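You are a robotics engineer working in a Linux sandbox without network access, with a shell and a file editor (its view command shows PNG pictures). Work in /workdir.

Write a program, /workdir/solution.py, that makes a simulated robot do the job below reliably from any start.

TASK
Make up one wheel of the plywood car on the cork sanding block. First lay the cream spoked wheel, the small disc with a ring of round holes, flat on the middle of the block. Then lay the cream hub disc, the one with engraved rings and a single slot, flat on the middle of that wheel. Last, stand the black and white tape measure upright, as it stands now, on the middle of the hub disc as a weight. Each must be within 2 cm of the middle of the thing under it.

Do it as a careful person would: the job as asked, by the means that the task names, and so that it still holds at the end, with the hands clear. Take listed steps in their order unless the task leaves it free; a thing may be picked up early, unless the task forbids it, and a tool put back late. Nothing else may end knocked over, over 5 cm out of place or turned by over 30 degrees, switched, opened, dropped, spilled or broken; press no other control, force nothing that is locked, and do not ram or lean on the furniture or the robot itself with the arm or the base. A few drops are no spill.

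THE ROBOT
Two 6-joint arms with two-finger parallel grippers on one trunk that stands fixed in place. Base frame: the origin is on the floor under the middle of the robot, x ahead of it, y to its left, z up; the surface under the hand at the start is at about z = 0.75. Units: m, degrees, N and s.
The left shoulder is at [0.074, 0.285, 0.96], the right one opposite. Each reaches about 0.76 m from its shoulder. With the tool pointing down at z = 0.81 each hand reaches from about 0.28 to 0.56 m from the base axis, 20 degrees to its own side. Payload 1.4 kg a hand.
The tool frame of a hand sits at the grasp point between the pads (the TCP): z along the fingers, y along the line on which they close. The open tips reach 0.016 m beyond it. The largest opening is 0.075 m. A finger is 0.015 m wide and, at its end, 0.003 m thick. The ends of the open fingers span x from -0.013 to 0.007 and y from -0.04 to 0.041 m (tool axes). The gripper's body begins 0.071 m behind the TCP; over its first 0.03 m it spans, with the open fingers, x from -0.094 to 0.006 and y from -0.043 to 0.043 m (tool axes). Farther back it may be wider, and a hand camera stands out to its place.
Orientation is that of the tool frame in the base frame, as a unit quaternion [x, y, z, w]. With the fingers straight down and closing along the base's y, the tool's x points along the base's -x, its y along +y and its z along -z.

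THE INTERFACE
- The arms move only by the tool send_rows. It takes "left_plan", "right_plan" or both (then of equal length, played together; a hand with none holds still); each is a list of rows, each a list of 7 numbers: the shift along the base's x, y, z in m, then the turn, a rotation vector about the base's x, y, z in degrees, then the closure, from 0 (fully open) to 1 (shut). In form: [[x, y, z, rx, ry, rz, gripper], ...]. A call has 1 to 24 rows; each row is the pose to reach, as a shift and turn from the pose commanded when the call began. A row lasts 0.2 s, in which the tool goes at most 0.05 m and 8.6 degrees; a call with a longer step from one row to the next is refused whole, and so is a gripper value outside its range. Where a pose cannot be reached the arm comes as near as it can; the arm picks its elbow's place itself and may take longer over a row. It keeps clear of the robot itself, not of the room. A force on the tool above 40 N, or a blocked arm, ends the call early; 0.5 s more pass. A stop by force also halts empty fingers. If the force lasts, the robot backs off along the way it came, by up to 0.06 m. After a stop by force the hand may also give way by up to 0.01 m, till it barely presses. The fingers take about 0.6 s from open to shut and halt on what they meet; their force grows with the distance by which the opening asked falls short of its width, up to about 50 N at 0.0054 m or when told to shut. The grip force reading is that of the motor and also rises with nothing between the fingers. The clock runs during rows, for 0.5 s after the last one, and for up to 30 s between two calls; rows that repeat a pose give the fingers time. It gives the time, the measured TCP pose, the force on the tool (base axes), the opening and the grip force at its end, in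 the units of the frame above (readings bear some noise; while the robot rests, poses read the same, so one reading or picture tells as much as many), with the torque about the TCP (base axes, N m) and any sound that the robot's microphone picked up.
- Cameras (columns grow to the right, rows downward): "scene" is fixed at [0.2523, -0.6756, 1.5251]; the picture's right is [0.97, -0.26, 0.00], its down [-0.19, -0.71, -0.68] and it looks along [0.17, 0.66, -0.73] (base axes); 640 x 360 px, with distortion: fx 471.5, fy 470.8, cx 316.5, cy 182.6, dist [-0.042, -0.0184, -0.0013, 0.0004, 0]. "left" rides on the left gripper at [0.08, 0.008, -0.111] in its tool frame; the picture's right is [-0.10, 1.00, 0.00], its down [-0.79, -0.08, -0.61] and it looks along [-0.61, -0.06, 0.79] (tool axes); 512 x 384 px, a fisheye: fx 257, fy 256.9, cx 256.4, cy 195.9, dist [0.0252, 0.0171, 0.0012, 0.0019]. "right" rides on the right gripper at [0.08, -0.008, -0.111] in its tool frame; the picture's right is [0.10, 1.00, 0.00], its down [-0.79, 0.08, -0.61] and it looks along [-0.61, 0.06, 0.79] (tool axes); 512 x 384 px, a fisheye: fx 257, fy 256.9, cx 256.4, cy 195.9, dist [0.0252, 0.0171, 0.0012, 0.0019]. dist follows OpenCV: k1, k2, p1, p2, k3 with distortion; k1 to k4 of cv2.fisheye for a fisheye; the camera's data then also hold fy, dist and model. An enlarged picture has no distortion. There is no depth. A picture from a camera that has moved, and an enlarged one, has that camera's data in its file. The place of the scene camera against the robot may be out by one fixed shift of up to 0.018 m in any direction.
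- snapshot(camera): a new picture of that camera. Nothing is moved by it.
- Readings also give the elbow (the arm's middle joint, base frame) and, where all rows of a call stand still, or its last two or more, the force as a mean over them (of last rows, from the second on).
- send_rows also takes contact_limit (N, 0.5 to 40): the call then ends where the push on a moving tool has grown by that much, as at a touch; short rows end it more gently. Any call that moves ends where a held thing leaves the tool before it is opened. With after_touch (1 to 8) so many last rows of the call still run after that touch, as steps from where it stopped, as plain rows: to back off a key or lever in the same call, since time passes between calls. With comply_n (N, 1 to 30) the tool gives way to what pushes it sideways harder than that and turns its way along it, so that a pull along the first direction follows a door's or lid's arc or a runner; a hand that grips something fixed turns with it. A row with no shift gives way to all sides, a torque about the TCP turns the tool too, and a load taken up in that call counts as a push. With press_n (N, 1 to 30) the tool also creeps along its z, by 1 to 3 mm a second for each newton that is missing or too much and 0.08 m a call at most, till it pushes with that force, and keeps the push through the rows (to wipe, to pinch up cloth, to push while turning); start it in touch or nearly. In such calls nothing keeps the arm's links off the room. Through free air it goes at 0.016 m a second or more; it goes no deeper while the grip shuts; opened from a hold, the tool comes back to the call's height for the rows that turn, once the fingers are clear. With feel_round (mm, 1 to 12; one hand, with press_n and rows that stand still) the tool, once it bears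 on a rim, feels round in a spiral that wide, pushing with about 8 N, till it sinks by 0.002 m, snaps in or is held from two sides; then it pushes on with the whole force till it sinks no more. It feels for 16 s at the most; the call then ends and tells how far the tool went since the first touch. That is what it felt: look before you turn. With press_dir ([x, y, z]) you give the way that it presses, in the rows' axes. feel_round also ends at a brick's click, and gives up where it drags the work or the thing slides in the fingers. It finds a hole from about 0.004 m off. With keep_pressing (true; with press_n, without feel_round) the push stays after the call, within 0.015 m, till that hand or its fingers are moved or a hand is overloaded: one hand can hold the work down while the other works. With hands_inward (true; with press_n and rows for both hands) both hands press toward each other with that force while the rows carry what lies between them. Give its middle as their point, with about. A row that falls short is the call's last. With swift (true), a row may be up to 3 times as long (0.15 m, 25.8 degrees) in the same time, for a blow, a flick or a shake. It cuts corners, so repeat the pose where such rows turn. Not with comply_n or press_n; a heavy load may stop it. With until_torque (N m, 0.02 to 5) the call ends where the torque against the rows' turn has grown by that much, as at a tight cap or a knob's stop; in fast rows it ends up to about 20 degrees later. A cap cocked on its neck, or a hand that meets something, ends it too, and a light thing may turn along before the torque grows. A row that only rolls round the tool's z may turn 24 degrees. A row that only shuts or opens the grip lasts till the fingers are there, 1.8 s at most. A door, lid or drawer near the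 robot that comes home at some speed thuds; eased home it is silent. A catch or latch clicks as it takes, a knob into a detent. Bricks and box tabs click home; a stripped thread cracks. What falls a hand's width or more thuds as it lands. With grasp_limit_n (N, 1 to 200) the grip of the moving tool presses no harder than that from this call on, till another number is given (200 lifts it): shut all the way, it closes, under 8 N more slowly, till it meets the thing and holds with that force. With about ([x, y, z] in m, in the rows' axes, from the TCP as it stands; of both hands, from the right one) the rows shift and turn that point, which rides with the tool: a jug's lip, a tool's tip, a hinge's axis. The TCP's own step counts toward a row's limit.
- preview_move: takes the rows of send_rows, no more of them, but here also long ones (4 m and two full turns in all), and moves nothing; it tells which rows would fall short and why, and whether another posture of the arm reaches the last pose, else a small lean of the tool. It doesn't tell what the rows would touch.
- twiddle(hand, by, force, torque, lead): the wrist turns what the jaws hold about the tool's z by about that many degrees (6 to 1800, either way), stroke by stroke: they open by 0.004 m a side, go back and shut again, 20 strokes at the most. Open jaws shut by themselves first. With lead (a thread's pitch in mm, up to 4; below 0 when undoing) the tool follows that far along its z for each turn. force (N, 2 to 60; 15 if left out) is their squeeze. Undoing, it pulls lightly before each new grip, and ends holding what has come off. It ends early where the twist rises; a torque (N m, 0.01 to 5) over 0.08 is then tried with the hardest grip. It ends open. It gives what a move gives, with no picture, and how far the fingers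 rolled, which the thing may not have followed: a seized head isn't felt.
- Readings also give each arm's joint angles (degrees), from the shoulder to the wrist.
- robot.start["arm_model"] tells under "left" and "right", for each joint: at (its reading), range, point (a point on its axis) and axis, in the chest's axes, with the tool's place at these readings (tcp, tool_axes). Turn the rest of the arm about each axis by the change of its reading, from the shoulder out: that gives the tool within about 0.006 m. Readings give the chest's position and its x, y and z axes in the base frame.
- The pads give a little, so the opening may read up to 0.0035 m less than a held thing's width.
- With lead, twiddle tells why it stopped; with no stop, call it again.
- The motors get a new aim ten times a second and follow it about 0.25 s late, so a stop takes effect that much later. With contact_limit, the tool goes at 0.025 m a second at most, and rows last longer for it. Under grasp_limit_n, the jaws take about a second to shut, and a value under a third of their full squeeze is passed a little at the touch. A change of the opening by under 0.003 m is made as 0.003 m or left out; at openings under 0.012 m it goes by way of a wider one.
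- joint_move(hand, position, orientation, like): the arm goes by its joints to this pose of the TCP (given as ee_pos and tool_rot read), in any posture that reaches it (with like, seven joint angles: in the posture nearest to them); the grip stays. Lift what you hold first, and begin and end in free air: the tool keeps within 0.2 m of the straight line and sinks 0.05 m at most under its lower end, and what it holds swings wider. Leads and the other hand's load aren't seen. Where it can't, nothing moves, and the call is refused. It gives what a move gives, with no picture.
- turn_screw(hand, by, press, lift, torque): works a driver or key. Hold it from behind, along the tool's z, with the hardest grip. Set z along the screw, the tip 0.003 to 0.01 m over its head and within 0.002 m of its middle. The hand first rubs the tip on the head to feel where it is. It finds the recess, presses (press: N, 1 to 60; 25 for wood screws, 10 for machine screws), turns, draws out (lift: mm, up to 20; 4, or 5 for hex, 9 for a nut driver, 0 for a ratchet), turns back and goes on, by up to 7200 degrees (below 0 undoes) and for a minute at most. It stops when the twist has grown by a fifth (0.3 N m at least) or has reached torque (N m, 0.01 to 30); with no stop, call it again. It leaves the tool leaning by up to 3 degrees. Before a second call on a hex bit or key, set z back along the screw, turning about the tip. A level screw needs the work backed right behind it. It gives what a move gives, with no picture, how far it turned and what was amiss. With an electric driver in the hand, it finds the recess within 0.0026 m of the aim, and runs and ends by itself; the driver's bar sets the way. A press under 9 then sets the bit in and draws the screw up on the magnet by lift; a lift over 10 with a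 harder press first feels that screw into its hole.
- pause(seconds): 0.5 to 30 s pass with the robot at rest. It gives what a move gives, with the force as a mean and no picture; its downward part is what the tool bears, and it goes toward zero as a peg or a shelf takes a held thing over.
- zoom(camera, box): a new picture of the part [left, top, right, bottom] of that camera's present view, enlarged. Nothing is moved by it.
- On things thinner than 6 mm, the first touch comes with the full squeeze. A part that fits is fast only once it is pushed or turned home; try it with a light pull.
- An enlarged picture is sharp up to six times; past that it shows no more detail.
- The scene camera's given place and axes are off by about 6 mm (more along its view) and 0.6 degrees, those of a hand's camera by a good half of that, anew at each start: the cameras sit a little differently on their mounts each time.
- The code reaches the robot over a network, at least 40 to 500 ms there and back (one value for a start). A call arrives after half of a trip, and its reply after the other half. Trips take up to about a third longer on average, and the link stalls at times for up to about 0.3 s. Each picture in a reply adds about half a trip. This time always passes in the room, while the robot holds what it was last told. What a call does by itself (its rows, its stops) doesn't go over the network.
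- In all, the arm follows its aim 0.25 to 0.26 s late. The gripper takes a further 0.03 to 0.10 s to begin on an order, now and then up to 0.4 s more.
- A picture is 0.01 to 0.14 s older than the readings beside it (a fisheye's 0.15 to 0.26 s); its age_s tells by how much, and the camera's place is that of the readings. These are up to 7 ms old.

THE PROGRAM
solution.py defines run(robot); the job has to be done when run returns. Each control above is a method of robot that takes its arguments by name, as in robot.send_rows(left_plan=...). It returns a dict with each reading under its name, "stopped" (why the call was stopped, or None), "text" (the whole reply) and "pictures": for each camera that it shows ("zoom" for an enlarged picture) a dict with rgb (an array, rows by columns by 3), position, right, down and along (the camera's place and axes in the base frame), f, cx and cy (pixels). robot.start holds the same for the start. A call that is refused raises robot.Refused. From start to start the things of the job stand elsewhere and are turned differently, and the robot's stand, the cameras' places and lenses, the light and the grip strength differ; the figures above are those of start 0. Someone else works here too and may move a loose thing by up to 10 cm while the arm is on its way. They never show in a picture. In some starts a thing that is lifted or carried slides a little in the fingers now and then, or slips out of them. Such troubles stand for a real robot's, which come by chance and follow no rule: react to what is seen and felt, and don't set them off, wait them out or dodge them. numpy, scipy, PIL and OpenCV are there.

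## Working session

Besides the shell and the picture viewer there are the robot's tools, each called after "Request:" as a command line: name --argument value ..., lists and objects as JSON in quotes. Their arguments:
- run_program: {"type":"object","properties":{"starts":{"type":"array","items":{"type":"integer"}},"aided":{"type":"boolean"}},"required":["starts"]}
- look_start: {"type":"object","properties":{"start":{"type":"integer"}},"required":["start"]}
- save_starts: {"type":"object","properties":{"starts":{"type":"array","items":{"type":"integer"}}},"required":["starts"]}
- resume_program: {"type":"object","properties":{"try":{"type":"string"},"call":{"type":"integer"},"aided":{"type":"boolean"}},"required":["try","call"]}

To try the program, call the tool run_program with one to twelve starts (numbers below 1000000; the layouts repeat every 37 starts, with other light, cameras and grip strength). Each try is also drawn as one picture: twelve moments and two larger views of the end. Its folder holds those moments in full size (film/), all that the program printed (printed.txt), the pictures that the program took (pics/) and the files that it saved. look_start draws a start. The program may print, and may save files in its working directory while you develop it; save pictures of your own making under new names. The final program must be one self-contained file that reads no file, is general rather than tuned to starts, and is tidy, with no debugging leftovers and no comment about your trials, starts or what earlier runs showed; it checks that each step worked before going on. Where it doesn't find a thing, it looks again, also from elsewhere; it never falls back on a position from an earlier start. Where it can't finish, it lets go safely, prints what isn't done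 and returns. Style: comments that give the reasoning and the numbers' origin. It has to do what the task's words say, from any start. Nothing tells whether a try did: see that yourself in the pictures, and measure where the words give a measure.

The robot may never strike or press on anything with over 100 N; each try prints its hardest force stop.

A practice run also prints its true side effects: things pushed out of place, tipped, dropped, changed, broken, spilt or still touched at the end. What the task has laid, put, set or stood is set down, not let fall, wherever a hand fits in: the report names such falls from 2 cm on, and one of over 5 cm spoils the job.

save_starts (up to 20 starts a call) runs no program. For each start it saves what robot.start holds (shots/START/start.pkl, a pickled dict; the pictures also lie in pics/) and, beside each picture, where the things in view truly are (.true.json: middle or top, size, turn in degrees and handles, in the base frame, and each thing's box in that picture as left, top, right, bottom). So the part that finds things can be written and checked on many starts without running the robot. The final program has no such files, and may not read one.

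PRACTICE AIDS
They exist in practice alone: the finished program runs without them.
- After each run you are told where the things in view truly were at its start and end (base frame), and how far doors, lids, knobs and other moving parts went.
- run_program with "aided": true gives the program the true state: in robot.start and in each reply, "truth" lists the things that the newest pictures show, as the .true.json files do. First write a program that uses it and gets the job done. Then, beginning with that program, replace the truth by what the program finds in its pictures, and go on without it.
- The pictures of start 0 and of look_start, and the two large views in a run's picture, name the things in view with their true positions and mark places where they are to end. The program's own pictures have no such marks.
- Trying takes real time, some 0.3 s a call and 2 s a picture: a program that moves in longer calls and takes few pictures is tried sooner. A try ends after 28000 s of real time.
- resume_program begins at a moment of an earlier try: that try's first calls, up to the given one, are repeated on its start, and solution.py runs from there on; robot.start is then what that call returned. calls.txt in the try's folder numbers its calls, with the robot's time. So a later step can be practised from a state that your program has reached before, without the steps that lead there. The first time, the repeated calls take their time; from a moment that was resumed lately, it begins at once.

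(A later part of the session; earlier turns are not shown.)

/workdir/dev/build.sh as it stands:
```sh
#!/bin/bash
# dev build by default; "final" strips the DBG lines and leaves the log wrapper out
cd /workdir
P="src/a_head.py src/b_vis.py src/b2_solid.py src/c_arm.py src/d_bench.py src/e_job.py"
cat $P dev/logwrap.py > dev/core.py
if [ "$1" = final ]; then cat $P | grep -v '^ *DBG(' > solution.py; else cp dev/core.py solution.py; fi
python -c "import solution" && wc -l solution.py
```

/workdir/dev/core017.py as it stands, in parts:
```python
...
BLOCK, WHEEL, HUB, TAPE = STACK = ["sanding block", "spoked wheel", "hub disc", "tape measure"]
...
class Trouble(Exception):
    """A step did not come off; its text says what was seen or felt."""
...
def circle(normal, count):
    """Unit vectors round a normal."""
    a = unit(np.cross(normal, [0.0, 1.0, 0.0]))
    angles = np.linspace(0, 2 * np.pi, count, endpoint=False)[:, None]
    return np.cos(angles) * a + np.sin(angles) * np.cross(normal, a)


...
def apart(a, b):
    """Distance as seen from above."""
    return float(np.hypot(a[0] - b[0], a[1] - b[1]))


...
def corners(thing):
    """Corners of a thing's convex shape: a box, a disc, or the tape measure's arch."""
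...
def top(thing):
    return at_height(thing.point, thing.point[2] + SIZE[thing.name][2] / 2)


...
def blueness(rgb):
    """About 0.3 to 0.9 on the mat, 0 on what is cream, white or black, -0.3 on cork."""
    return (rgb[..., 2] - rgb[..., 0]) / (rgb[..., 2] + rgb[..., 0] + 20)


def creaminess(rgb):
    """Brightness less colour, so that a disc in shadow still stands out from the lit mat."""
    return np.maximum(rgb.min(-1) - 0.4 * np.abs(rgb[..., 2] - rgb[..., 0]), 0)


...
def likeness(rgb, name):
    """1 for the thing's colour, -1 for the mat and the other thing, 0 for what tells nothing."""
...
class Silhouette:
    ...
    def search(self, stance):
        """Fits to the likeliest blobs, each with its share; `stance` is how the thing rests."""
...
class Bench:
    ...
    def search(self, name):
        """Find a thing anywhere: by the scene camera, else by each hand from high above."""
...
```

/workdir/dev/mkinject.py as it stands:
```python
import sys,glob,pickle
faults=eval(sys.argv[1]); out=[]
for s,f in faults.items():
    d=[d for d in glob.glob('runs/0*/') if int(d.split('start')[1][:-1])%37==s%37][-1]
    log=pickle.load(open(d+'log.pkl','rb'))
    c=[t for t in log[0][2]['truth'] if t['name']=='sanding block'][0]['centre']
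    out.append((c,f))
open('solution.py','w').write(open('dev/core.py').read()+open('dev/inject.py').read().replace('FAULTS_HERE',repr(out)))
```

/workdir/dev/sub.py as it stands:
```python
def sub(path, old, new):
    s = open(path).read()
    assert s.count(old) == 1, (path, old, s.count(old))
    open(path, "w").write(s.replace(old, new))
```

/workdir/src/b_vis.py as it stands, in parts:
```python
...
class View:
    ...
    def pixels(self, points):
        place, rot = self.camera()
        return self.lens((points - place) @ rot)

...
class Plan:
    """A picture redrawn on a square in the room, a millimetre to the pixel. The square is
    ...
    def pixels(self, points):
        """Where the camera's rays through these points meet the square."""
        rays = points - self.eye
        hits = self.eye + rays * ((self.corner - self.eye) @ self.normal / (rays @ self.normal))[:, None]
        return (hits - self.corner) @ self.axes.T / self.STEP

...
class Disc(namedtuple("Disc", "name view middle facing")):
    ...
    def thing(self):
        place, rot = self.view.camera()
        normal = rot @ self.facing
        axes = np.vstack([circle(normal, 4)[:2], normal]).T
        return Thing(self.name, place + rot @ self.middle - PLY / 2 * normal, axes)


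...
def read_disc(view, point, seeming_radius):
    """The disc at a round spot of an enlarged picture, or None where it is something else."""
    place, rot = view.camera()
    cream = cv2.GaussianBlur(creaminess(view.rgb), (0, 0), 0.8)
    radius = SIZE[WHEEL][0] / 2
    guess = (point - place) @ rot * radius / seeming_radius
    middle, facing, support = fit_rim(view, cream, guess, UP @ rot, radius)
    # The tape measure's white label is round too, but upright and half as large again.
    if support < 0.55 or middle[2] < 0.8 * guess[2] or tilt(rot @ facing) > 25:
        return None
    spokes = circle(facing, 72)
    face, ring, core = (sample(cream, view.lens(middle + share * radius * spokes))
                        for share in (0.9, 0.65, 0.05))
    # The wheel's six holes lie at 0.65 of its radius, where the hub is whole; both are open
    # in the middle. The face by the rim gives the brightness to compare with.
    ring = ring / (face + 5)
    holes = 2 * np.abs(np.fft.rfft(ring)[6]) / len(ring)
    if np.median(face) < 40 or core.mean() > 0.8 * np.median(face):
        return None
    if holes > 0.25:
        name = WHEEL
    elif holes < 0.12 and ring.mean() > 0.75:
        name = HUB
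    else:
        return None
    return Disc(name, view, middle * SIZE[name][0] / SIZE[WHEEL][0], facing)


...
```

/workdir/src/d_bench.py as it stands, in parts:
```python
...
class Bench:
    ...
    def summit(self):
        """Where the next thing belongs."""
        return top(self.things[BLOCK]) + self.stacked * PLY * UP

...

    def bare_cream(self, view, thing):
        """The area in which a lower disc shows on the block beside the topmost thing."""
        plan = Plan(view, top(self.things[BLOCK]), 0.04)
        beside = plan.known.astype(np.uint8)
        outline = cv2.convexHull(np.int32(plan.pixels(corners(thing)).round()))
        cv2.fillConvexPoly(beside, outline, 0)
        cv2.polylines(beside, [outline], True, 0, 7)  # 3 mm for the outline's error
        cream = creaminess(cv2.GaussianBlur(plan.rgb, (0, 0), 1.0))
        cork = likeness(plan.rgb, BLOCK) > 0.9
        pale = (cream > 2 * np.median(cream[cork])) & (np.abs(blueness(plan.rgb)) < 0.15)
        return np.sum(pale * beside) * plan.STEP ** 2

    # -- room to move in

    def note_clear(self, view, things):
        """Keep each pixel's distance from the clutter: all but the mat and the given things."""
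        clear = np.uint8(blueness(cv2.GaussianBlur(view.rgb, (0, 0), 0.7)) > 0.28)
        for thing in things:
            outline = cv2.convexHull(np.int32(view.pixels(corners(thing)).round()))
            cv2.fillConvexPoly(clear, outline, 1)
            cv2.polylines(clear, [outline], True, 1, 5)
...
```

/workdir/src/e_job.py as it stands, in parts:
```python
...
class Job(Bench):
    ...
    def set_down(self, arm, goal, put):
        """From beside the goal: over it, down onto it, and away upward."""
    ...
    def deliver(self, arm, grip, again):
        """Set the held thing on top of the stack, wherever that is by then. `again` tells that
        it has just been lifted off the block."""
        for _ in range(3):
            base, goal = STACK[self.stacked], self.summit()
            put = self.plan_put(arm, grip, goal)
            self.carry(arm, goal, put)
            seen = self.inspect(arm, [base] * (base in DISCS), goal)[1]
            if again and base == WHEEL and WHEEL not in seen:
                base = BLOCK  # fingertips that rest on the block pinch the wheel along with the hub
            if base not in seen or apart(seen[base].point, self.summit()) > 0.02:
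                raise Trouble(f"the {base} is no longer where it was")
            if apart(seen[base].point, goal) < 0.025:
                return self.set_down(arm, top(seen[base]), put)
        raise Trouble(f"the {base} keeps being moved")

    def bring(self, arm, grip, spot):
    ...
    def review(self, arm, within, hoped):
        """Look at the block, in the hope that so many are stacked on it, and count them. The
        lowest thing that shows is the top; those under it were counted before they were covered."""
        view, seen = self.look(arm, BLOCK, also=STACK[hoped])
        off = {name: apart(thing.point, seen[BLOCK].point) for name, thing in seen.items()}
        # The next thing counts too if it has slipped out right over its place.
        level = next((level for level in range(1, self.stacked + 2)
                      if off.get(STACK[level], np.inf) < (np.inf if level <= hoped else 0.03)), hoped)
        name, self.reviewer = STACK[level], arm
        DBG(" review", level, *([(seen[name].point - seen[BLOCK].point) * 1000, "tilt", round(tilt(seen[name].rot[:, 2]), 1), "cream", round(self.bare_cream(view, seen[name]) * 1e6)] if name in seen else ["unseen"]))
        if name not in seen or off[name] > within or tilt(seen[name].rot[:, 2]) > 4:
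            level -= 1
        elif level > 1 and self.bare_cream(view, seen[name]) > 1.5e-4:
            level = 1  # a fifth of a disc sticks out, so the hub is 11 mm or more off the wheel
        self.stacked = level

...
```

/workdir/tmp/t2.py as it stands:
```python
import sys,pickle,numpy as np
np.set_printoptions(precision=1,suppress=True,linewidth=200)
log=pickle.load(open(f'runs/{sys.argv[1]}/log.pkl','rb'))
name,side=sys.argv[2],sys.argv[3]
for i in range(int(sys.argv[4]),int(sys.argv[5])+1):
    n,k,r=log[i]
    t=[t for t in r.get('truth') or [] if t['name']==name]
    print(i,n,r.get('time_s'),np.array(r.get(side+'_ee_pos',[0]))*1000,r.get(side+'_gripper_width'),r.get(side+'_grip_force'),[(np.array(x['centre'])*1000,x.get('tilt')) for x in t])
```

```bash
cd /workdir && cat > tmp/an.py <<'E'
import sys,pickle; sys.path.insert(0,'dev')
import numpy as np, cv2, core017 as c
np.set_printoptions(precision=2,suppress=True,linewidth=200)
res=pickle.load(open('tmp/rp.pkl','rb'))
D=[x for r in res for x in r[3]['disc']]
rows={}
for d,i,(dist,tn),name,sup,ratio,tl,(face,ring,core) in D:
    key=tn if dist<0.03 else 'other'
    r=np.minimum(ring/(face+5),1); holes=2*abs(np.fft.rfft(r)[6])/72
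    rows.setdefault(key,[]).append([holes,r.mean(),core.mean()/np.median(face),np.median(face),sup,ratio,tl])
    if key!='other' and name!=key or key=='other': print(d[5:],i,key,round(dist*1000),name,np.array(rows[key][-1]))
for k,v in rows.items(): print(k,len(v)); print(np.percentile(v,[0,1,5,50,95,99,100],axis=0))
C=[x for r in res for x in r[3]['cream']]
out=[]
for d,i,name,v,rgb,known,op,bp,off in C:
    beside=known.astype(np.uint8); o=cv2.convexHull(np.int32(op.round())); cv2.fillConvexPoly(beside,o,0); cv2.polylines(beside,[o],True,0,7)
    cream=c.creaminess(cv2.GaussianBlur(rgb,(0,0),1.0)); cork=c.likeness(rgb,c.BLOCK)>.9
    pale=np.uint8((cream>2*np.median(cream[cork]))&(abs(c.blueness(rgb))<.15))
    a=(cv2.morphologyEx(pale*beside,cv2.MORPH_OPEN,np.ones((3,3)))).sum()
    y,x=np.indices(pale.shape); near=np.hypot(x-40,y-40)<27
    b=(cv2.morphologyEx(pale*beside,cv2.MORPH_OPEN,np.ones((3,3)))*near).sum()
    if name!=c.WHEEL: out.append((round(v),int(a),int(b),round(off*1000),name[:3],d[-3:],i))
print(sorted(set(out))[::-1][:14]); print(np.percentile([o[:3] for o in out if o[3]<7],[50,90,100],axis=0))
E
python tmp/an.py
```

```text
015_start28 97 hub disc 3 None [  0.     0.9    0.03 211.32   0.63   0.9    0.4 ]
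015_start31 172 other 124 None [  0.1    0.75   0.49 151.38   0.58   0.37  56.55]
015_start31 173 other 123 None [  0.1    0.74   0.51 133.24   0.65   0.35  56.52]
015_start33 45 other 191 None [  0.12   0.53   0.42 163.64   0.87   0.46  42.38]
015_start33 118 other 96 None [  0.12   0.54   0.45 168.66   0.85   0.46  43.61]
015_start33 171 other 124 None [  0.13   0.63   0.06 129.25   0.64   0.37  51.26]
016_start102 6 other 33 hub disc [  0.     0.87   0.09 173.66   1.     0.98   0.38]
016_start104 115 hub disc 7 None [ 0.01  0.73  0.01 66.18  1.    1.    0.05]
016_start104 117 hub disc 7 None [ 0.02  0.74  0.01 73.11  1.    0.98  0.03]
016_start104 124 hub disc 7 None [  0.02   0.69   0.02 104.52   0.87   1.01   0.77]
016_start104 129 hub disc 7 None [  0.01   0.69   0.02 114.76   0.74   1.     0.89]
016_start104 187 other 120 None [  0.05   0.69   0.56 166.56   0.56   0.37  55.06]
016_start106 42 hub disc 0 None [  0.01   0.91   0.02 164.64   0.81   0.94   0.59]
016_start106 81 hub disc 2 spoked wheel [  0.02   0.9    0.02 167.48   0.64   0.93   0.56]
016_start106 91 hub disc 5 spoked wheel [  0.02   0.91   0.03 180.72   0.73   0.9    0.13]
016_start106 116 hub disc 6 None [ 0.03  0.7   0.   91.58  0.78  1.01  0.26]
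016_start106 121 hub disc 6 None [  0.02   0.69   0.   101.41   0.72   1.     0.48]
016_start106 181 other 122 None [  0.02   0.7    0.55 142.2    0.63   0.37  56.52]
016_start107 47 other 192 None [  0.12   0.49   0.36 139.54   0.89   0.46  40.81]
016_start107 133 other 100 None [  0.12   0.5    0.39 145.17   0.87   0.46  41.51]
016_start107 179 other 126 None [  0.13   0.67   0.33 139.43   0.68   0.38  50.41]
016_start108 103 hub disc 4 None [ 0.01  0.73  0.01 81.42  0.99  1.    0.22]
016_start108 105 hub disc 4 None [ 0.01  0.73  0.01 83.19  1.    0.98  0.24]
016_start108 117 hub disc 2 None [ 0.05  0.71  0.03 99.64  0.76  1.05  0.45]
016_start108 135 spoked wheel 7 hub disc [  0.     0.88   0.14 155.94   0.83   1.     0.43]
016_start108 158 spoked wheel 9 hub disc [  0.     0.88   0.03 164.09   0.86   0.98   0.49]
016_start109 3 other 34 hub disc [  0.     0.87   0.15 182.62   1.     1.     1.3 ]
016_start109 4 hub disc 19 spoked wheel [  0.57   0.49   0.   186.63   1.     1.03   1.2 ]
016_start109 6 other 34 hub disc [  0.     0.87   0.14 182.5    1.     1.     1.28]
016_start109 148 hub disc 7 None [  0.03   0.9    0.   150.13   0.69   0.95   0.36]
016_start109 151 hub disc 7 None [  0.02   0.9    0.   147.92   0.7    0.94   0.36]
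016_start109 236 other 124 None [  0.07   0.73   0.55 127.22   0.62   0.39  53.49]
016_start110 159 other 126 None [  0.04   0.66   0.62 144.59   0.73   0.44  43.74]
017_start137 89 hub disc 6 None [  0.01   0.91   0.04 197.61   0.81   0.91   0.26]
017_start137 127 hub disc 6 None [  0.01   0.91   0.03 191.13   0.66   0.9    0.03]
017_start137 184 other 99 None [  0.13   0.53   0.22 142.37   0.93   0.57  36.79]
017_start138 150 spoked wheel 3 None [  0.2    0.63   1.   175.     0.63   0.95   0.78]
017_start138 160 spoked wheel 1 None [  0.27   0.65   1.01 185.25   0.62   0.98   0.12]
017_start139 94 hub disc 2 None [  0.01   0.89   0.02 164.21   0.66   0.9    0.35]
017_start141 97 hub disc 6 None [  0.04   0.86   0.03 183.1    0.88   1.     0.13]
017_start141 119 hub disc 7 None [ 0.01  0.73  0.01 66.54  1.    1.    0.14]
017_start141 121 hub disc 7 None [ 0.    0.74  0.01 66.67  1.    0.99  0.14]
017_start141 128 hub disc 7 None [ 0.03  0.69  0.02 93.62  0.77  1.    0.47]
017_start141 133 hub disc 7 None [  0.02   0.67   0.01 101.94   0.7    1.     0.7 ]
017_start143 44 hub disc 4 spoked wheel [  0.01   0.93   0.02 233.72   0.73   0.94   0.49]
017_start143 142 hub disc 7 None [ 0.04  0.7   0.01 85.42  1.    1.    0.21]
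017_start143 144 hub disc 7 None [ 0.04  0.71  0.01 92.27  1.    0.99  0.2 ]
017_start143 151 hub disc 7 None [  0.02   0.67   0.   132.59   0.79   1.01   0.27]
017_start143 156 hub disc 7 None [  0.02   0.68   0.   128.96   0.76   1.01   0.55]
017_start145 102 hub disc 6 None [ 0.01  0.73  0.01 81.56  1.    1.    0.17]
017_start145 104 hub disc 6 None [ 0.01  0.73  0.02 84.4   1.    1.02  0.19]
017_start145 111 hub disc 4 None [  0.03   0.71   0.05 128.12   0.73   1.04   0.95]
017_start145 116 hub disc 2 None [  0.05   0.72   0.03 131.17   0.76   1.     0.8 ]
017_start145 134 spoked wheel 9 hub disc [  0.     0.88   0.11 151.85   0.87   0.96   0.42]
spoked wheel 335
[[  0.     0.35   0.    70.33   0.62   0.94   0.01]
 [  0.23   0.39   0.    83.9    0.73   0.96   0.01]
 [  0.46   0.42   0.   101.96   0.83   0.98   0.04]
 [  0.59   0.46   0.   177.63   1.     1.02   0.27]
 [  0.61   0.54   0.15 227.92   1.     1.03   1.61]
 [  0.61   0.65   0.47 238.04   1.     1.04   4.22]
 [  0.62   0.88   1.01 254.52   1.     1.07   4.95]]
hub disc 414
[[  0.     0.49   0.    46.77   0.62   0.9    0.01]
 [  0.     0.69   0.    62.7    0.67   0.9    0.03]
 [  0.     0.74   0.    84.48   0.77   0.95   0.06]
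 [  0.     0.89   0.03 196.57   1.     0.99   0.31]
 [  0.03   0.92   0.21 240.93   1.     1.01   1.93]
 [  0.05   0.94   0.35 254.32   1.     1.03   3.64]
 [  0.57   0.96   0.42 254.52   1.     1.05   4.08]]
other 16
[[  0.     0.49   0.06 127.22   0.56   0.35   0.38]
 [  0.     0.49   0.07 127.52   0.56   0.36   0.52]
 [  0.     0.5    0.09 128.74   0.57   0.36   1.06]
 [  0.1    0.68   0.4  144.88   0.79   0.45  43.67]
 [  0.13   0.87   0.57 182.53   1.     1.    56.53]
 [  0.13   0.87   0.61 182.6    1.     1.    56.55]
 [  0.13   0.87   0.62 182.62   1.     1.    56.55]]
[(293, 195, 186, 12, 'hub', '138', 162), (237, 167, 167, 12, 'hub', '138', 135), (67, 0, 0, 1, 'hub', '101', 146), (64, 0, 0, 2, 'hub', '141', 148), (64, 0, 0, 1, 'hub', 't28', 138), (59, 0, 0, 4, 'hub', '145', 138), (59, 0, 0, 1, 'hub', 't31', 133), (59, 0, 0, 1, 'hub', '137', 195), (56, 0, 0, 2, 'hub', '147', 128), (54, 0, 0, 1, 'hub', '143', 175), (54, 0, 0, 1, 'hub', '138', 247), (51, 0, 0, 3, 'hub', '138', 202), (46, 0, 0, 2, 'tap', '106', 181), (44, 0, 0, 1, 'hub', '104', 148)]
[[24.  0.  0.]
 [59.  0.  0.]
 [67. 10.  0.]]
```

```bash
cd /workdir && PYTHONPATH=dev python - <<'E'
from sub import sub
p='src/b_vis.py'
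sub(p,'''    # in the middle. The face by the rim gives the brightness to compare with.
    ring = ring / (face + 5)
''','''    # in the middle. The face by the rim gives the brightness to compare with, unless a
    # finger hides it there.
    ring = np.minimum(ring / (face + 5), 1)
''')
sub(p,'''ring.mean() > 0.75:''','''ring.mean() > 0.6:''')
p='src/d_bench.py'
a=open(p).read()
i=a.index('    def bare_cream'); j=a.index('    # -- room to move in')
a=a[:i]+'''    def bare_cream(self, view, thing):
        """The area in which a lower disc shows on the block beside the topmost thing."""
        plan = Plan(view, top(self.things[BLOCK]), 0.04)
        beside = np.zeros(plan.known.shape, np.uint8)
        cv2.circle(beside, (40, 40), 27, 1, -1)  # stays 4 mm inside the block's long edges
        outline = cv2.convexHull(np.int32(plan.pixels(corners(thing)).round()))
        cv2.fillConvexPoly(beside, outline, 0)
        cv2.polylines(beside, [outline], True, 0, 7)  # 3 mm for the outline's error
        cream = creaminess(cv2.GaussianBlur(plan.rgb, (0, 0), 1.0))
        cork = likeness(plan.rgb, BLOCK) > 0.9
        pale = (cream > 2 * np.median(cream[cork])) & (np.abs(blueness(plan.rgb)) < 0.15)
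        # The opening takes out the cork's own pale grains.
        return ndimage.binary_opening(pale * beside * plan.known, np.ones((3, 3))).sum() * plan.STEP ** 2

'''+a[j:]
open(p,'w').write(a)
p='src/e_job.py'
sub(p,'''self.bare_cream(view, seen[name]) > 1.5e-4:
            level = 1  # a fifth of a disc sticks out, so the hub is 11 mm or more off the wheel''','''self.bare_cream(view, seen[name]) > 1e-4:
            level = 1  # so much of a disc sticks out where the hub is 10 mm off the wheel''')
sub(p,'''            if again and base == WHEEL and WHEEL not in seen:
                base = BLOCK  # fingertips that rest on the block pinch the wheel along with the hub
            if base not in seen or apart(seen[base].point, self.summit()) > 0.02:
                raise Trouble(f"the {base} is no longer where it was")
            if apart(seen[base].point, goal) < 0.025:
                return self.set_down(arm, top(seen[base]), put)
        raise Trouble(f"the {base} keeps being moved")
''','''            if apart(self.summit(), goal) > 0.025:
                continue
            if again and base == WHEEL and WHEEL not in seen:
                base = BLOCK  # fingertips that rest on the block pinch the wheel along with the hub
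            if base not in seen or apart(seen[base].point, self.summit()) > 0.02:
                raise Trouble(f"the {base} is no longer where it was")
            return self.set_down(arm, top(seen[base]), put)
        raise Trouble("the sanding block keeps being moved")
''')
E
bash dev/build.sh; python dev/mkinject.py "{150:('drop','spoked wheel',[0.0,0.03,0.0]),151:('drop','hub disc',[0.014,0.012,0.0]),152:('drop','hub disc',[0.0,0.042,0.0]),153:('drop','tape measure',[0.0,0.018,0.0]),154:('drop','tape measure',[0.03,0.0,0.0]),156:('drop','spoked wheel',[-0.045,0.0,0.0]),157:('block','tape measure',[-0.04,-0.06,0]),159:('drop','hub disc',[-0.028,0.0,0.0])}"; python -c "import solution"
```

```text
1400 solution.pyTraceback (most recent call last):
  File "/workdir/dev/mkinject.py", line 5, in <module>
    log=pickle.load(open(d+'log.pkl','rb'))
                    ~~~~^^^^^^^^^^^^^^^^^^
FileNotFoundError: [Errno 2] No such file or directory: 'runs/012_start3/log.pkl'
```

Request:
run_program --starts '[150,151,152,153,154,156,157,159]' --aided true

```text
start 150: the program ran to its end; ended at 206 s after 170 calls; force stops 0; side effects: none; picture: runs/018_start150/film.png
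truly, at the start (base frame, m): spoked wheel middle [0.554, -0.076, 0.751], turned -92.0 degrees; sanding block middle [0.403, -0.003, 0.765], turned 106.0 degrees; hub disc middle [0.483, 0.017, 0.751], turned 109.0 degrees; tape measure middle [0.428, 0.107, 0.783], turned 0.0 degrees; side panel middle [0.585, 0.14, 0.807], turned 18.0 degrees; windscreen frame middle [0.585, 0.169, 0.789], turned 108.0 degrees; dashboard middle [0.566, 0.091, 0.751], turned -109.0 degrees; side panel middle [0.58, 0.156, 0.757], turned 18.0 degrees; steering wheel middle [0.588, 0.155, 0.771], turned 108.0 degrees; axle bar middle [0.58, -0.2, 0.751], turned -90.0 degrees; wing mirror middle [0.566, 0.239, 0.751], turned 40.0 degrees; bulkhead middle [0.608, 0.148, 0.78], turned 108.0 degrees; console rib middle [0.59, 0.09, 0.751], turned -99.0 degrees; floor plate middle [0.597, -0.049, 0.754], turned -123.0 degrees; seat side middle [0.592, -0.026, 0.751], turned -68.0 degrees; rear bumper middle [0.579, -0.3, 0.751], turned -90.0 degrees
truly, at the end (base frame, m): spoked wheel middle [0.403, -0.005, 0.781], turned -92.0 degrees; sanding block middle [0.403, -0.003, 0.765], turned 106.0 degrees; hub disc middle [0.404, -0.007, 0.784], turned 109.0 degrees; tape measure middle [0.403, -0.007, 0.819], turned 0.0 degrees; display base middle [0.505, -0.555, 0.756], turned -90.0 degrees; instruction sheet middle [0.525, 0.565, 0.75], its own corners [[0.415, 0.631, 0.75], [0.425, 0.484, 0.751], [0.635, 0.499, 0.75], [0.625, 0.646, 0.75]], 100% lying open; spent plywood sheet middle [0.57, 0.375, 0.751], turned 7.0 degrees; rear bumper middle [0.579, -0.3, 0.751], turned -90.0 degrees; front bumper middle [0.61, -0.36, 0.751], turned -90.0 degrees; wing mirror middle [0.566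, 0.239, 0.751], turned 40.0 degrees; axle bar middle [0.58, -0.2, 0.751], turned -90.0 degrees; windscreen frame middle [0.585, 0.169, 0.789], turned 108.0 degrees; side panel middle [0.585, 0.14, 0.807], turned 18.0 degrees; side panel middle [0.58, 0.156, 0.757], turned 18.0 degrees

start 151: the program ran to its end; ended at 221 s after 190 calls; force stops 0; side effects: none; picture: runs/018_start151/film.png
truly, at the start (base frame, m): spoked wheel middle [0.527, -0.075, 0.751], turned 174.0 degrees; sanding block middle [0.43, -0.107, 0.765], turned 22.0 degrees; hub disc middle [0.564, -0.051, 0.751], turned 23.0 degrees; tape measure middle [0.554, 0.155, 0.783], turned 0.0 degrees; side panel middle [0.635, 0.04, 0.807], turned 18.0 degrees; wing mirror middle [0.616, 0.139, 0.751], turned 40.0 degrees; windscreen frame middle [0.635, 0.068, 0.789], turned 108.0 degrees; side panel middle [0.63, 0.056, 0.757], turned 18.0 degrees; steering wheel middle [0.638, 0.054, 0.771], turned 108.0 degrees; dashboard middle [0.616, -0.009, 0.751], turned -109.0 degrees; bulkhead middle [0.658, 0.048, 0.78], turned 108.0 degrees; console rib middle [0.64, -0.01, 0.751], turned -99.0 degrees; spent plywood sheet middle [0.62, 0.275, 0.751], turned 7.0 degrees; belly plate middle [0.672, 0.123, 0.751], turned -78.0 degrees; bonnet middle [0.678, 0.118, 0.76], turned -89.0 degrees; boot lid middle [0.679, 0.129, 0.757], turned -74.0 degrees
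truly, at the end (base frame, m): spoked wheel middle [0.43, -0.113, 0.781], turned 174.0 degrees; sanding block middle [0.43, -0.107, 0.765], turned 22.0 degrees; hub disc middle [0.429, -0.114, 0.784], turned 23.0 degrees; tape measure middle [0.429, -0.114, 0.819], turned -1.0 degrees; instruction sheet middle [0.575, 0.465, 0.75], its own corners [[0.465, 0.531, 0.75], [0.476, 0.384, 0.751], [0.685, 0.398, 0.75], [0.675, 0.546, 0.75]], 100% lying open; rear bumper middle [0.629, -0.4, 0.751], turned -90.0 degrees; display base middle [0.555, -0.655, 0.756], turned -90.0 degrees; axle bar middle [0.63, -0.3, 0.751], turned -90.0 degrees; spent plywood sheet middle [0.62, 0.275, 0.751], turned 7.0 degrees; front bumper middle [0.659, -0.46, 0.751], turned -90.0 degrees

start 152: the program ran to its end; ended at 243 s after 203 calls; force stops 0; side effects: none; picture: runs/018_start152/film.png
truly, at the start (base frame, m): spoked wheel middle [0.386, -0.152, 0.751], turned -30.0 degrees; sanding block middle [0.383, -0.037, 0.765], turned 37.0 degrees; hub disc middle [0.481, -0.012, 0.751], turned 34.0 degrees; tape measure middle [0.398, 0.055, 0.783], turned 0.0 degrees; side panel middle [0.585, 0.09, 0.807], turned 18.0 degrees; windscreen frame middle [0.585, 0.118, 0.789], turned 108.0 degrees; wing mirror middle [0.566, 0.189, 0.751], turned 40.0 degrees; side panel middle [0.58, 0.106, 0.757], turned 18.0 degrees; steering wheel middle [0.588, 0.104, 0.771], turned 108.0 degrees; dashboard middle [0.566, 0.041, 0.751], turned -109.0 degrees; bulkhead middle [0.608, 0.098, 0.78], turned 108.0 degrees; console rib middle [0.59, 0.04, 0.751], turned -99.0 degrees; belly plate middle [0.622, 0.173, 0.751], turned -78.0 degrees; bonnet middle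 [0.628, 0.168, 0.76], turned -89.0 degrees; boot lid middle [0.629, 0.179, 0.757], turned -74.0 degrees; roof panel middle [0.632, 0.171, 0.754], turned -58.0 degrees
truly, at the end (base frame, m): spoked wheel middle [0.384, -0.038, 0.781], turned -41.0 degrees; sanding block middle [0.383, -0.037, 0.765], turned 37.0 degrees; hub disc middle [0.383, -0.039, 0.784], turned 34.0 degrees; tape measure middle [0.383, -0.038, 0.819], turned 0.0 degrees; instruction sheet middle [0.525, 0.515, 0.75], its own corners [[0.415, 0.581, 0.75], [0.426, 0.434, 0.751], [0.635, 0.448, 0.75], [0.625, 0.596, 0.75]], 100% lying open; display base middle [0.505, -0.605, 0.756], turned -90.0 degrees; rear bumper middle [0.579, -0.35, 0.751], turned -90.0 degrees; spent plywood sheet middle [0.57, 0.325, 0.751], turned 7.0 degrees; front bumper middle [0.609, -0.41, 0.751], turned -90.0 degrees; axle bar middle [0.58, -0.25, 0.751], turned -90.0 degrees; wing mirror middle [0.566, 0.189, 0.751], turned 40.0 degrees
Trouble: the right arm stopped in row 6 (right hand): the held thing left the tool; the commanded pose is now the measured one

start 153: the program ran to its end; ended at 200 s after 164 calls; force stops 0; side effects: none; picture: runs/018_start153/film.png
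truly, at the start (base frame, m): spoked wheel middle [0.529, -0.196, 0.751], turned 83.0 degrees; sanding block middle [0.377, -0.076, 0.765], turned -126.0 degrees; hub disc middle [0.491, -0.148, 0.751], turned 35.0 degrees; tape measure middle [0.396, 0.211, 0.783], turned 0.0 degrees; side panel middle [0.585, 0.09, 0.807], turned 18.0 degrees; windscreen frame middle [0.585, 0.118, 0.789], turned 108.0 degrees; wing mirror middle [0.566, 0.189, 0.751], turned 40.0 degrees; side panel middle [0.58, 0.106, 0.757], turned 18.0 degrees; steering wheel middle [0.588, 0.104, 0.771], turned 108.0 degrees; dashboard middle [0.566, 0.041, 0.751], turned -109.0 degrees; bulkhead middle [0.608, 0.098, 0.78], turned 108.0 degrees; console rib middle [0.59, 0.04, 0.751], turned -99.0 degrees; axle bar middle [0.58, -0.25, 0.751], turned -90.0 degrees; belly plate middle [0.622, 0.173, 0.751], turned -78.0 degrees; bonnet middle [0.628, 0.168, 0.76], turned -89.0 degrees; boot lid middle [0.629, 0.179, 0.757], turned -74.0 degrees
truly, at the end (base frame, m): spoked wheel middle [0.374, -0.075, 0.781], turned 83.0 degrees; sanding block middle [0.374, -0.075, 0.765], turned -125.0 degrees; hub disc middle [0.373, -0.075, 0.784], turned 35.0 degrees; tape measure middle [0.372, -0.073, 0.819], turned 1.0 degrees; instruction sheet middle [0.525, 0.515, 0.75], its own corners [[0.415, 0.581, 0.75], [0.426, 0.434, 0.751], [0.635, 0.448, 0.75], [0.625, 0.596, 0.75]], 100% lying open; display base middle [0.505, -0.605, 0.756], turned -90.0 degrees; rear bumper middle [0.579, -0.35, 0.751], turned -90.0 degrees; spent plywood sheet middle [0.57, 0.325, 0.751], turned 7.0 degrees; front bumper middle [0.609, -0.41, 0.751], turned -90.0 degrees; axle bar middle [0.58, -0.25, 0.751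], turned -90.0 degrees; wing mirror middle [0.566, 0.189, 0.751], turned 40.0 degrees; nose panel middle [0.631, -0.25, 0.751], turned -90.0 degrees

start 154: the program ran to its end; ended at 220 s after 180 calls; force stops 0; side effects: none; picture: runs/018_start154/film.png
truly, at the start (base frame, m): spoked wheel middle [0.575, -0.23, 0.751], turned -36.0 degrees; sanding block middle [0.416, -0.069, 0.765], turned -124.0 degrees; hub disc middle [0.447, 0.036, 0.751], turned -132.0 degrees; tape measure middle [0.382, 0.16, 0.783], turned 0.0 degrees; side panel middle [0.585, 0.04, 0.807], turned 18.0 degrees; windscreen frame middle [0.585, 0.068, 0.789], turned 108.0 degrees; wing mirror middle [0.566, 0.139, 0.751], turned 40.0 degrees; side panel middle [0.58, 0.056, 0.757], turned 18.0 degrees; steering wheel middle [0.588, 0.054, 0.771], turned 108.0 degrees; dashboard middle [0.566, -0.009, 0.751], turned -109.0 degrees; bulkhead middle [0.608, 0.048, 0.78], turned 108.0 degrees; console rib middle [0.59, -0.01, 0.751], turned -99.0 degrees; belly plate middle [0.622, 0.123, 0.751], turned -78.0 degrees; bonnet middle [0.628, 0.118, 0.76], turned -89.0 degrees; boot lid middle [0.629, 0.129, 0.757], turned -74.0 degrees; spent plywood sheet middle [0.57, 0.275, 0.751], turned 7.0 degrees
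truly, at the end (base frame, m): spoked wheel middle [0.417, -0.069, 0.781], turned -67.0 degrees; sanding block middle [0.416, -0.069, 0.765], turned -124.0 degrees; hub disc middle [0.417, -0.069, 0.784], turned -132.0 degrees; tape measure middle [0.413, -0.068, 0.819], turned 0.0 degrees; instruction sheet middle [0.525, 0.465, 0.75], its own corners [[0.415, 0.531, 0.75], [0.426, 0.384, 0.751], [0.635, 0.398, 0.75], [0.625, 0.546, 0.75]], 100% lying open; rear bumper middle [0.579, -0.4, 0.751], turned -90.0 degrees; display base middle [0.505, -0.655, 0.756], turned -90.0 degrees; spent plywood sheet middle [0.57, 0.275, 0.751], turned 7.0 degrees; axle bar middle [0.58, -0.3, 0.751], turned -90.0 degrees; front bumper middle [0.609, -0.46, 0.751], turned -90.0 degrees; nose panel middle [0.631, -0.3, 0.751], turned -90.0 degrees

start 156: the program ran to its end; ended at 236 s after 210 calls; force stops 0; side effects: none; picture: runs/018_start156/film.png
truly, at the start (base frame, m): spoked wheel middle [0.474, -0.002, 0.751], turned 38.0 degrees; sanding block middle [0.362, 0.044, 0.765], turned -117.0 degrees; hub disc middle [0.496, -0.1, 0.751], turned 47.0 degrees; tape measure middle [0.372, 0.196, 0.783], turned 0.0 degrees; side panel middle [0.585, 0.14, 0.807], turned 18.0 degrees; windscreen frame middle [0.585, 0.169, 0.789], turned 108.0 degrees; side panel middle [0.58, 0.156, 0.757], turned 18.0 degrees; dashboard middle [0.566, 0.091, 0.751], turned -109.0 degrees; steering wheel middle [0.588, 0.155, 0.771], turned 108.0 degrees; wing mirror middle [0.566, 0.239, 0.751], turned 40.0 degrees; bulkhead middle [0.608, 0.148, 0.78], turned 108.0 degrees; console rib middle [0.59, 0.09, 0.751], turned -99.0 degrees; belly plate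 middle [0.622, 0.223, 0.751], turned -78.0 degrees; bonnet middle [0.628, 0.218, 0.76], turned -89.0 degrees; boot lid middle [0.629, 0.229, 0.757], turned -74.0 degrees; wing mirror middle [0.605, 0.01, 0.751], turned -116.0 degrees
truly, at the end (base frame, m): spoked wheel middle [0.364, 0.049, 0.781], turned 37.0 degrees; sanding block middle [0.362, 0.044, 0.765], turned -117.0 degrees; hub disc middle [0.362, 0.05, 0.784], turned 47.0 degrees; tape measure middle [0.364, 0.052, 0.819], turned 0.0 degrees; display base middle [0.505, -0.555, 0.756], turned -90.0 degrees; instruction sheet middle [0.525, 0.565, 0.75], its own corners [[0.415, 0.631, 0.75], [0.425, 0.484, 0.751], [0.635, 0.499, 0.75], [0.625, 0.646, 0.75]], 100% lying open; spent plywood sheet middle [0.57, 0.375, 0.751], turned 7.0 degrees; rear bumper middle [0.579, -0.3, 0.751], turned -90.0 degrees; wing mirror middle [0.566, 0.239, 0.751], turned 40.0 degrees; axle bar middle [0.58, -0.2, 0.751], turned -90.0 degrees; windscreen frame middle [0.585, 0.169, 0.789], turned 108.0 degrees; side panel middle [0.585, 0.14, 0.807], turned 18.0 degrees; side panel middle [0.58, 0.156, 0.757], turned 18.0 degrees; belly plate middle [0.622, 0.223, 0.751], turned -78.0 degrees; steering wheel middle [0.588, 0.155, 0.771], turned 108.0 degrees; boot lid middle [0.629, 0.229, 0.757], turned -74.0 degrees

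start 157: the program ran to its end; ended at 235 s after 176 calls; force stops 0; side effects: none; picture: runs/018_start157/film.png
truly, at the start (base frame, m): spoked wheel middle [0.525, -0.227, 0.751], turned -23.0 degrees; sanding block middle [0.364, -0.107, 0.765], turned -21.0 degrees; hub disc middle [0.468, 0.001, 0.751], turned 13.0 degrees; tape measure middle [0.446, 0.18, 0.783], turned 0.0 degrees; display base middle [0.505, -0.605, 0.756], turned -90.0 degrees; front bumper middle [0.609, -0.41, 0.751], turned -90.0 degrees; rear bumper middle [0.579, -0.35, 0.751], turned -90.0 degrees; side panel middle [0.585, 0.09, 0.807], turned 18.0 degrees; windscreen frame middle [0.585, 0.118, 0.789], turned 108.0 degrees; tin of beeswax middle [0.68, -0.57, 0.762], turned -90.0 degrees; side panel middle [0.58, 0.106, 0.757], turned 18.0 degrees; steering wheel middle [0.588, 0.104, 0.771], turned 108.0 degrees; dashboard middle [0.566, 0.041, 0.751], turned -109.0 degrees; wing mirror middle [0.566, 0.189, 0.751], turned 40.0 degrees; bulkhead middle [0.608, 0.098, 0.78], turned 108.0 degrees; console rib middle [0.59, 0.04, 0.751], turned -99.0 degrees
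truly, at the end (base frame, m): spoked wheel middle [0.362, -0.109, 0.781], turned -23.0 degrees; sanding block middle [0.364, -0.107, 0.765], turned -21.0 degrees; hub disc middle [0.364, -0.11, 0.784], turned 13.0 degrees; tape measure middle [0.362, -0.108, 0.819], turned 0.0 degrees; instruction sheet middle [0.525, 0.515, 0.75], its own corners [[0.415, 0.581, 0.75], [0.426, 0.434, 0.751], [0.635, 0.448, 0.75], [0.625, 0.596, 0.75]], 100% lying open; display base middle [0.505, -0.605, 0.756], turned -90.0 degrees; rear bumper middle [0.579, -0.35, 0.751], turned -90.0 degrees; spent plywood sheet middle [0.57, 0.325, 0.751], turned 7.0 degrees; front bumper middle [0.609, -0.41, 0.751], turned -90.0 degrees; axle bar middle [0.58, -0.25, 0.751], turned -90.0 degrees; wing mirror middle [0.566, 0.189, 0.751], turned 40.0 degrees; nose panel middle [0.631, -0.25, 0.751], turned -90.0 degrees

start 159: the program ran to its end; ended at 224 s after 187 calls; force stops 0; side effects: none; picture: runs/018_start159/film.png
truly, at the start (base frame, m): spoked wheel middle [0.459, -0.1, 0.751], turned -155.0 degrees; sanding block middle [0.377, -0.097, 0.765], turned 72.0 degrees; hub disc middle [0.465, -0.052, 0.751], turned 32.0 degrees; tape measure middle [0.413, 0.237, 0.783], turned 0.0 degrees; display base middle [0.505, -0.605, 0.756], turned -90.0 degrees; side panel middle [0.585, 0.09, 0.807], turned 18.0 degrees; windscreen frame middle [0.585, 0.118, 0.789], turned 108.0 degrees; side panel middle [0.58, 0.106, 0.757], turned 18.0 degrees; steering wheel middle [0.588, 0.104, 0.771], turned 108.0 degrees; dashboard middle [0.566, 0.041, 0.751], turned -109.0 degrees; steering column middle [0.598, 0.106, 0.771], turned 18.0 degrees;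 bulkhead middle [0.608, 0.098, 0.78], turned 108.0 degrees; front bumper middle [0.609, -0.41, 0.751], turned -90.0 degrees; rear bumper middle [0.579, -0.35, 0.751], turned -90.0 degrees; console rib middle [0.59, 0.04, 0.751], turned -99.0 degrees; belly plate middle [0.622, 0.173, 0.751], turned -78.0 degrees
truly, at the end (base frame, m): spoked wheel middle [0.376, -0.102, 0.781], turned -155.0 degrees; sanding block middle [0.377, -0.097, 0.765], turned 72.0 degrees; hub disc middle [0.376, -0.105, 0.784], turned 32.0 degrees; tape measure middle [0.376, -0.104, 0.819], turned 0.0 degrees; instruction sheet middle [0.525, 0.515, 0.75], its own corners [[0.415, 0.581, 0.75], [0.426, 0.434, 0.751], [0.635, 0.448, 0.75], [0.625, 0.596, 0.75]], 100% lying open; display base middle [0.505, -0.605, 0.756], turned -90.0 degrees; spent plywood sheet middle [0.57, 0.325, 0.751], turned 7.0 degrees; rear bumper middle [0.579, -0.35, 0.751], turned -90.0 degrees; front bumper middle [0.609, -0.41, 0.751], turned -90.0 degrees; axle bar middle [0.58, -0.25, 0.751], turned -90.0 degrees; wing mirror middle [0.566, 0.189, 0.751], turned 40.0 degrees; nose panel middle [0.631, -0.25, 0.751], turned -90.0 degrees
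Trouble: the right arm stopped in row 7 (right hand): the held thing left the tool; the commanded pose is now the measured one
```

```bash
cd /workdir && sed -i "s/glob.glob('runs\/0\*\/') if/sorted(glob.glob('runs\/0*\/')) if __import__('os').path.exists(d+'log.pkl') and/" dev/mkinject.py && python dev/events.py 018; cat > tmp/t4.py <<'E'
import glob,re,numpy as np,pickle
rows=[]
for d in sorted(glob.glob('runs/01[3-9]*/')):
    L=open(d+'out.txt').read().splitlines(); cur=None
    for l in L:
        if ' grip ' in l and l.startswith('['): lean=int(l.split()[-1]); 
        m=re.search(r'up \[([^\]]*)\] tool \[([^\]]*)\] roll (\S+)',l)
        if m: cur=dict(d=d[5:-1],lean=lean,miss=m.group(1).split(),tool=m.group(2).split(),roll=m.group(3),held=[],slip=False); 
        if cur and 'width' in l: cur['w']=l.split()[-1]; cur['i']=l.split()[0]; rows.append(cur)
        m=re.search(r'held (\w+) \w+ moved \[([^\]]*)\].*tilt (\S+) (\S+) (\w+)',l)
        if cur and m: cur['held'].append((m.group(1),' '.join(m.group(2).split()),m.group(3),m.group(4),m.group(5)[0]))
        if cur and 'left the tool' in l: cur['slip']=True; cur=None
        if 'release' in l: cur=None
for r in rows:
    if r['slip']: print(r)
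a=np.array([[r['lean'],*map(float,r['tool']),abs(float(r['roll'])),float(r['miss'][2]),r['slip']] for r in rows])
print(len(a)); np.set_printoptions(precision=1,suppress=True); print(np.percentile(a[a[:,-1]==0],[0,5,25,50,75,95,100],axis=0))
E
python tmp/t4.py; python tmp/t2.py 018_start152 "hub disc" right 60 125 | grep -B3 -A1 "\] 0.0 " | head; python tmp/t2.py 018_start159 "spoked wheel" right 60 85 | grep -B3 -A1 "\] 0.0"| head -12
```

```text
018_start150 68-69 spoked wheel [ 2. -1.  0.] 0d
018_start151 111-112 hub disc [3. 2. 1.] 0d
018_start152 62 STOP stopped in row 6 (right hand): the held thing left the tool; the commanded pose ; 61-62 spoked wheel [ 1. -2.  0.] 6d
018_start153 65-66 spoked wheel [-3.  1.  0.] 0d; 75-76 sanding block [-3.  1.  0.] 1d
018_start154 66-67 spoked wheel [-3. -2.  0.] 1d
018_start156 
018_start157 66-67 spoked wheel [-1. -2.  0.] 0d
018_start159 95 STOP stopped in row 7 (right hand): the held thing left the tool; the commanded pose 
{'d': '013_start19', 'lean': 15, 'miss': ['0.4', '-1.7', '0.4'], 'tool': ['3.4', '1.7', '15.6'], 'roll': '-0.07', 'held': [('spoked', '0. 0. 0.', '0.5', '0.03', 'T')], 'slip': True, 'w': '0.03', 'i': '[66]'}
{'d': '014_start21', 'lean': 0, 'miss': ['-1.5', '0.9', '-0.5'], 'tool': ['-0.5', '-1.', '14.'], 'roll': '0.09', 'held': [('hub', '0.7 -0. -0.5', '0.5', '0.029', 'F'), ('hub', '-0.1 0.2 0.6', '0.2', '0.029', 'F')], 'slip': True, 'w': '0.029', 'i': '[116]'}
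{'d': '014_start21', 'lean': 0, 'miss': ['0.5', '-0.', '0.6'], 'tool': ['1.5', '0.1', '15.2'], 'roll': '8.09', 'held': [('hub', '0. 0. 0.', '8.8', '0.0297', 'T')], 'slip': True, 'w': '0.0297', 'i': '[153]'}
{'d': '016_start109', 'lean': 0, 'miss': ['-0.1', '-1.4', '-0.4'], 'tool': ['0.9', '1.3', '14.1'], 'roll': '0.23', 'held': [('hub', '-1.4 -0.2 -0.9', '0.3', '0.0295', 'F'), ('hub', '0.4 0.2 -0.', '0.5', '0.0295', 'F')], 'slip': True, 'w': '0.0295', 'i': '[121]'}
{'d': '017_start144', 'lean': 0, 'miss': ['0.2', '-0.3', '-0.7'], 'tool': ['1.2', '0.3', '13.8'], 'roll': '0.33', 'held': [], 'slip': True, 'w': '0.0293', 'i': '[124]'}
{'d': '018_start152', 'lean': 0, 'miss': ['-0.2', '0.1', '-0.1'], 'tool': ['0.8', '-0.1', '14.4'], 'roll': '-0.02', 'held': [], 'slip': True, 'w': '0.0299', 'i': '[61]'}
{'d': '018_start159', 'lean': 10, 'miss': ['-1.', '-0.2', '-1.'], 'tool': ['1.1', '0.2', '14.3'], 'roll': '-0.14', 'held': [], 'slip': True, 'w': '0.0295', 'i': '[94]'}
119
[[ 0.  -1.5 -2.1 11.1  0.  -3.4  0. ]
 [ 0.  -0.3 -1.3 12.9  0.  -2.1  0. ]
 [ 0.   1.  -0.5 13.8  0.1 -0.8  0. ]
 [ 0.   1.6  0.2 14.1  0.2 -0.5  0. ]
 [15.   2.6  0.7 14.8  0.2 -0.1  0. ]
 [30.   4.2  1.4 15.6  0.5  0.4  0. ]
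 [30.   5.8  3.6 16.2  5.7  0.9  0. ]]
60 zoom None [0] None None [(array([481., -12., 751.]), 0)]
61 send_rows 75.3 [ 388.5 -160.5  768.8] 0.0299 6.5 [(array([481., -12., 751.]), 0)]
62 send_rows 78.3 [ 387.7 -160.7  814.2] 0.0 35.4 [(array([481., -12., 751.]), 0)]
63 send_rows 79.8 [ 387.8 -160.7  814.2] 0.0391 0.0 [(array([481., -12., 751.]), 0)]
60 zoom None [0] None None [(array([ 459., -100.,  751.]), 0)]
61 send_rows 72.5 [463.  -97.4 766.6] 0.03 7.9 [(array([ 459., -100.,  751.]), 0)]
62 send_rows 74.5 [461.2 -98.3 808.9] 0.0301 8.2 [(array([ 457., -101.,  793.]), 1)]
63 zoom None [0] None None [(array([ 457., -101.,  793.]), 1)]
64 send_rows 77.0 [ 389.3 -150.7  811.7] 0.0301 8.2 [(array([ 385., -151.,  797.]), 0)]
65 pause 78.1 [ 389.2 -150.8  811.7] 0.0301 7.8 [(array([ 385., -151.,  797.]), 0)]
66 snapshot None [0] None None [(array([ 385., -151.,  797.]), 0)]
67 zoom None [0] None None [(array([ 385., -151.,  797.]), 0)]
68 send_rows 80.8 [379.8 -99.4 811. ] 0.0301 8.4 [(array([ 376., -102.,  796.]), 0)]
69 send_rows 82.0 [381.6 -98.9 806.4] 0.0301 7.5 [(array([ 378., -101.,  792.]), 0)]
70 send_rows 82.9 [380.5 -98.8 804.2] 0.0301 8.2 [(array([ 377., -102.,  789.]), 0)]
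71 send_rows 84.5 [380.6 -99.6 797.7] 0.0301 8.4 [(array([ 377., -102.,  783.]), 0)]
```

```bash
cd /workdir && bash dev/build.sh && python dev/mkinject.py "{150:('drop','spoked wheel',[0.0,0.03,0.0]),151:('drop','hub disc',[0.014,0.012,0.0]),152:('drop','hub disc',[0.0,0.042,0.0]),153:('drop','tape measure',[0.0,0.018,0.0]),154:('drop','tape measure',[0.03,0.0,0.0]),156:('drop','spoked wheel',[-0.045,0.0,0.0]),157:('block','tape measure',[-0.04,-0.06,0]),159:('drop','hub disc',[-0.028,0.0,0.0])}" && python -c "import solution" && grep -c FAULT solution.py
```

```text
1400 solution.py
4
```

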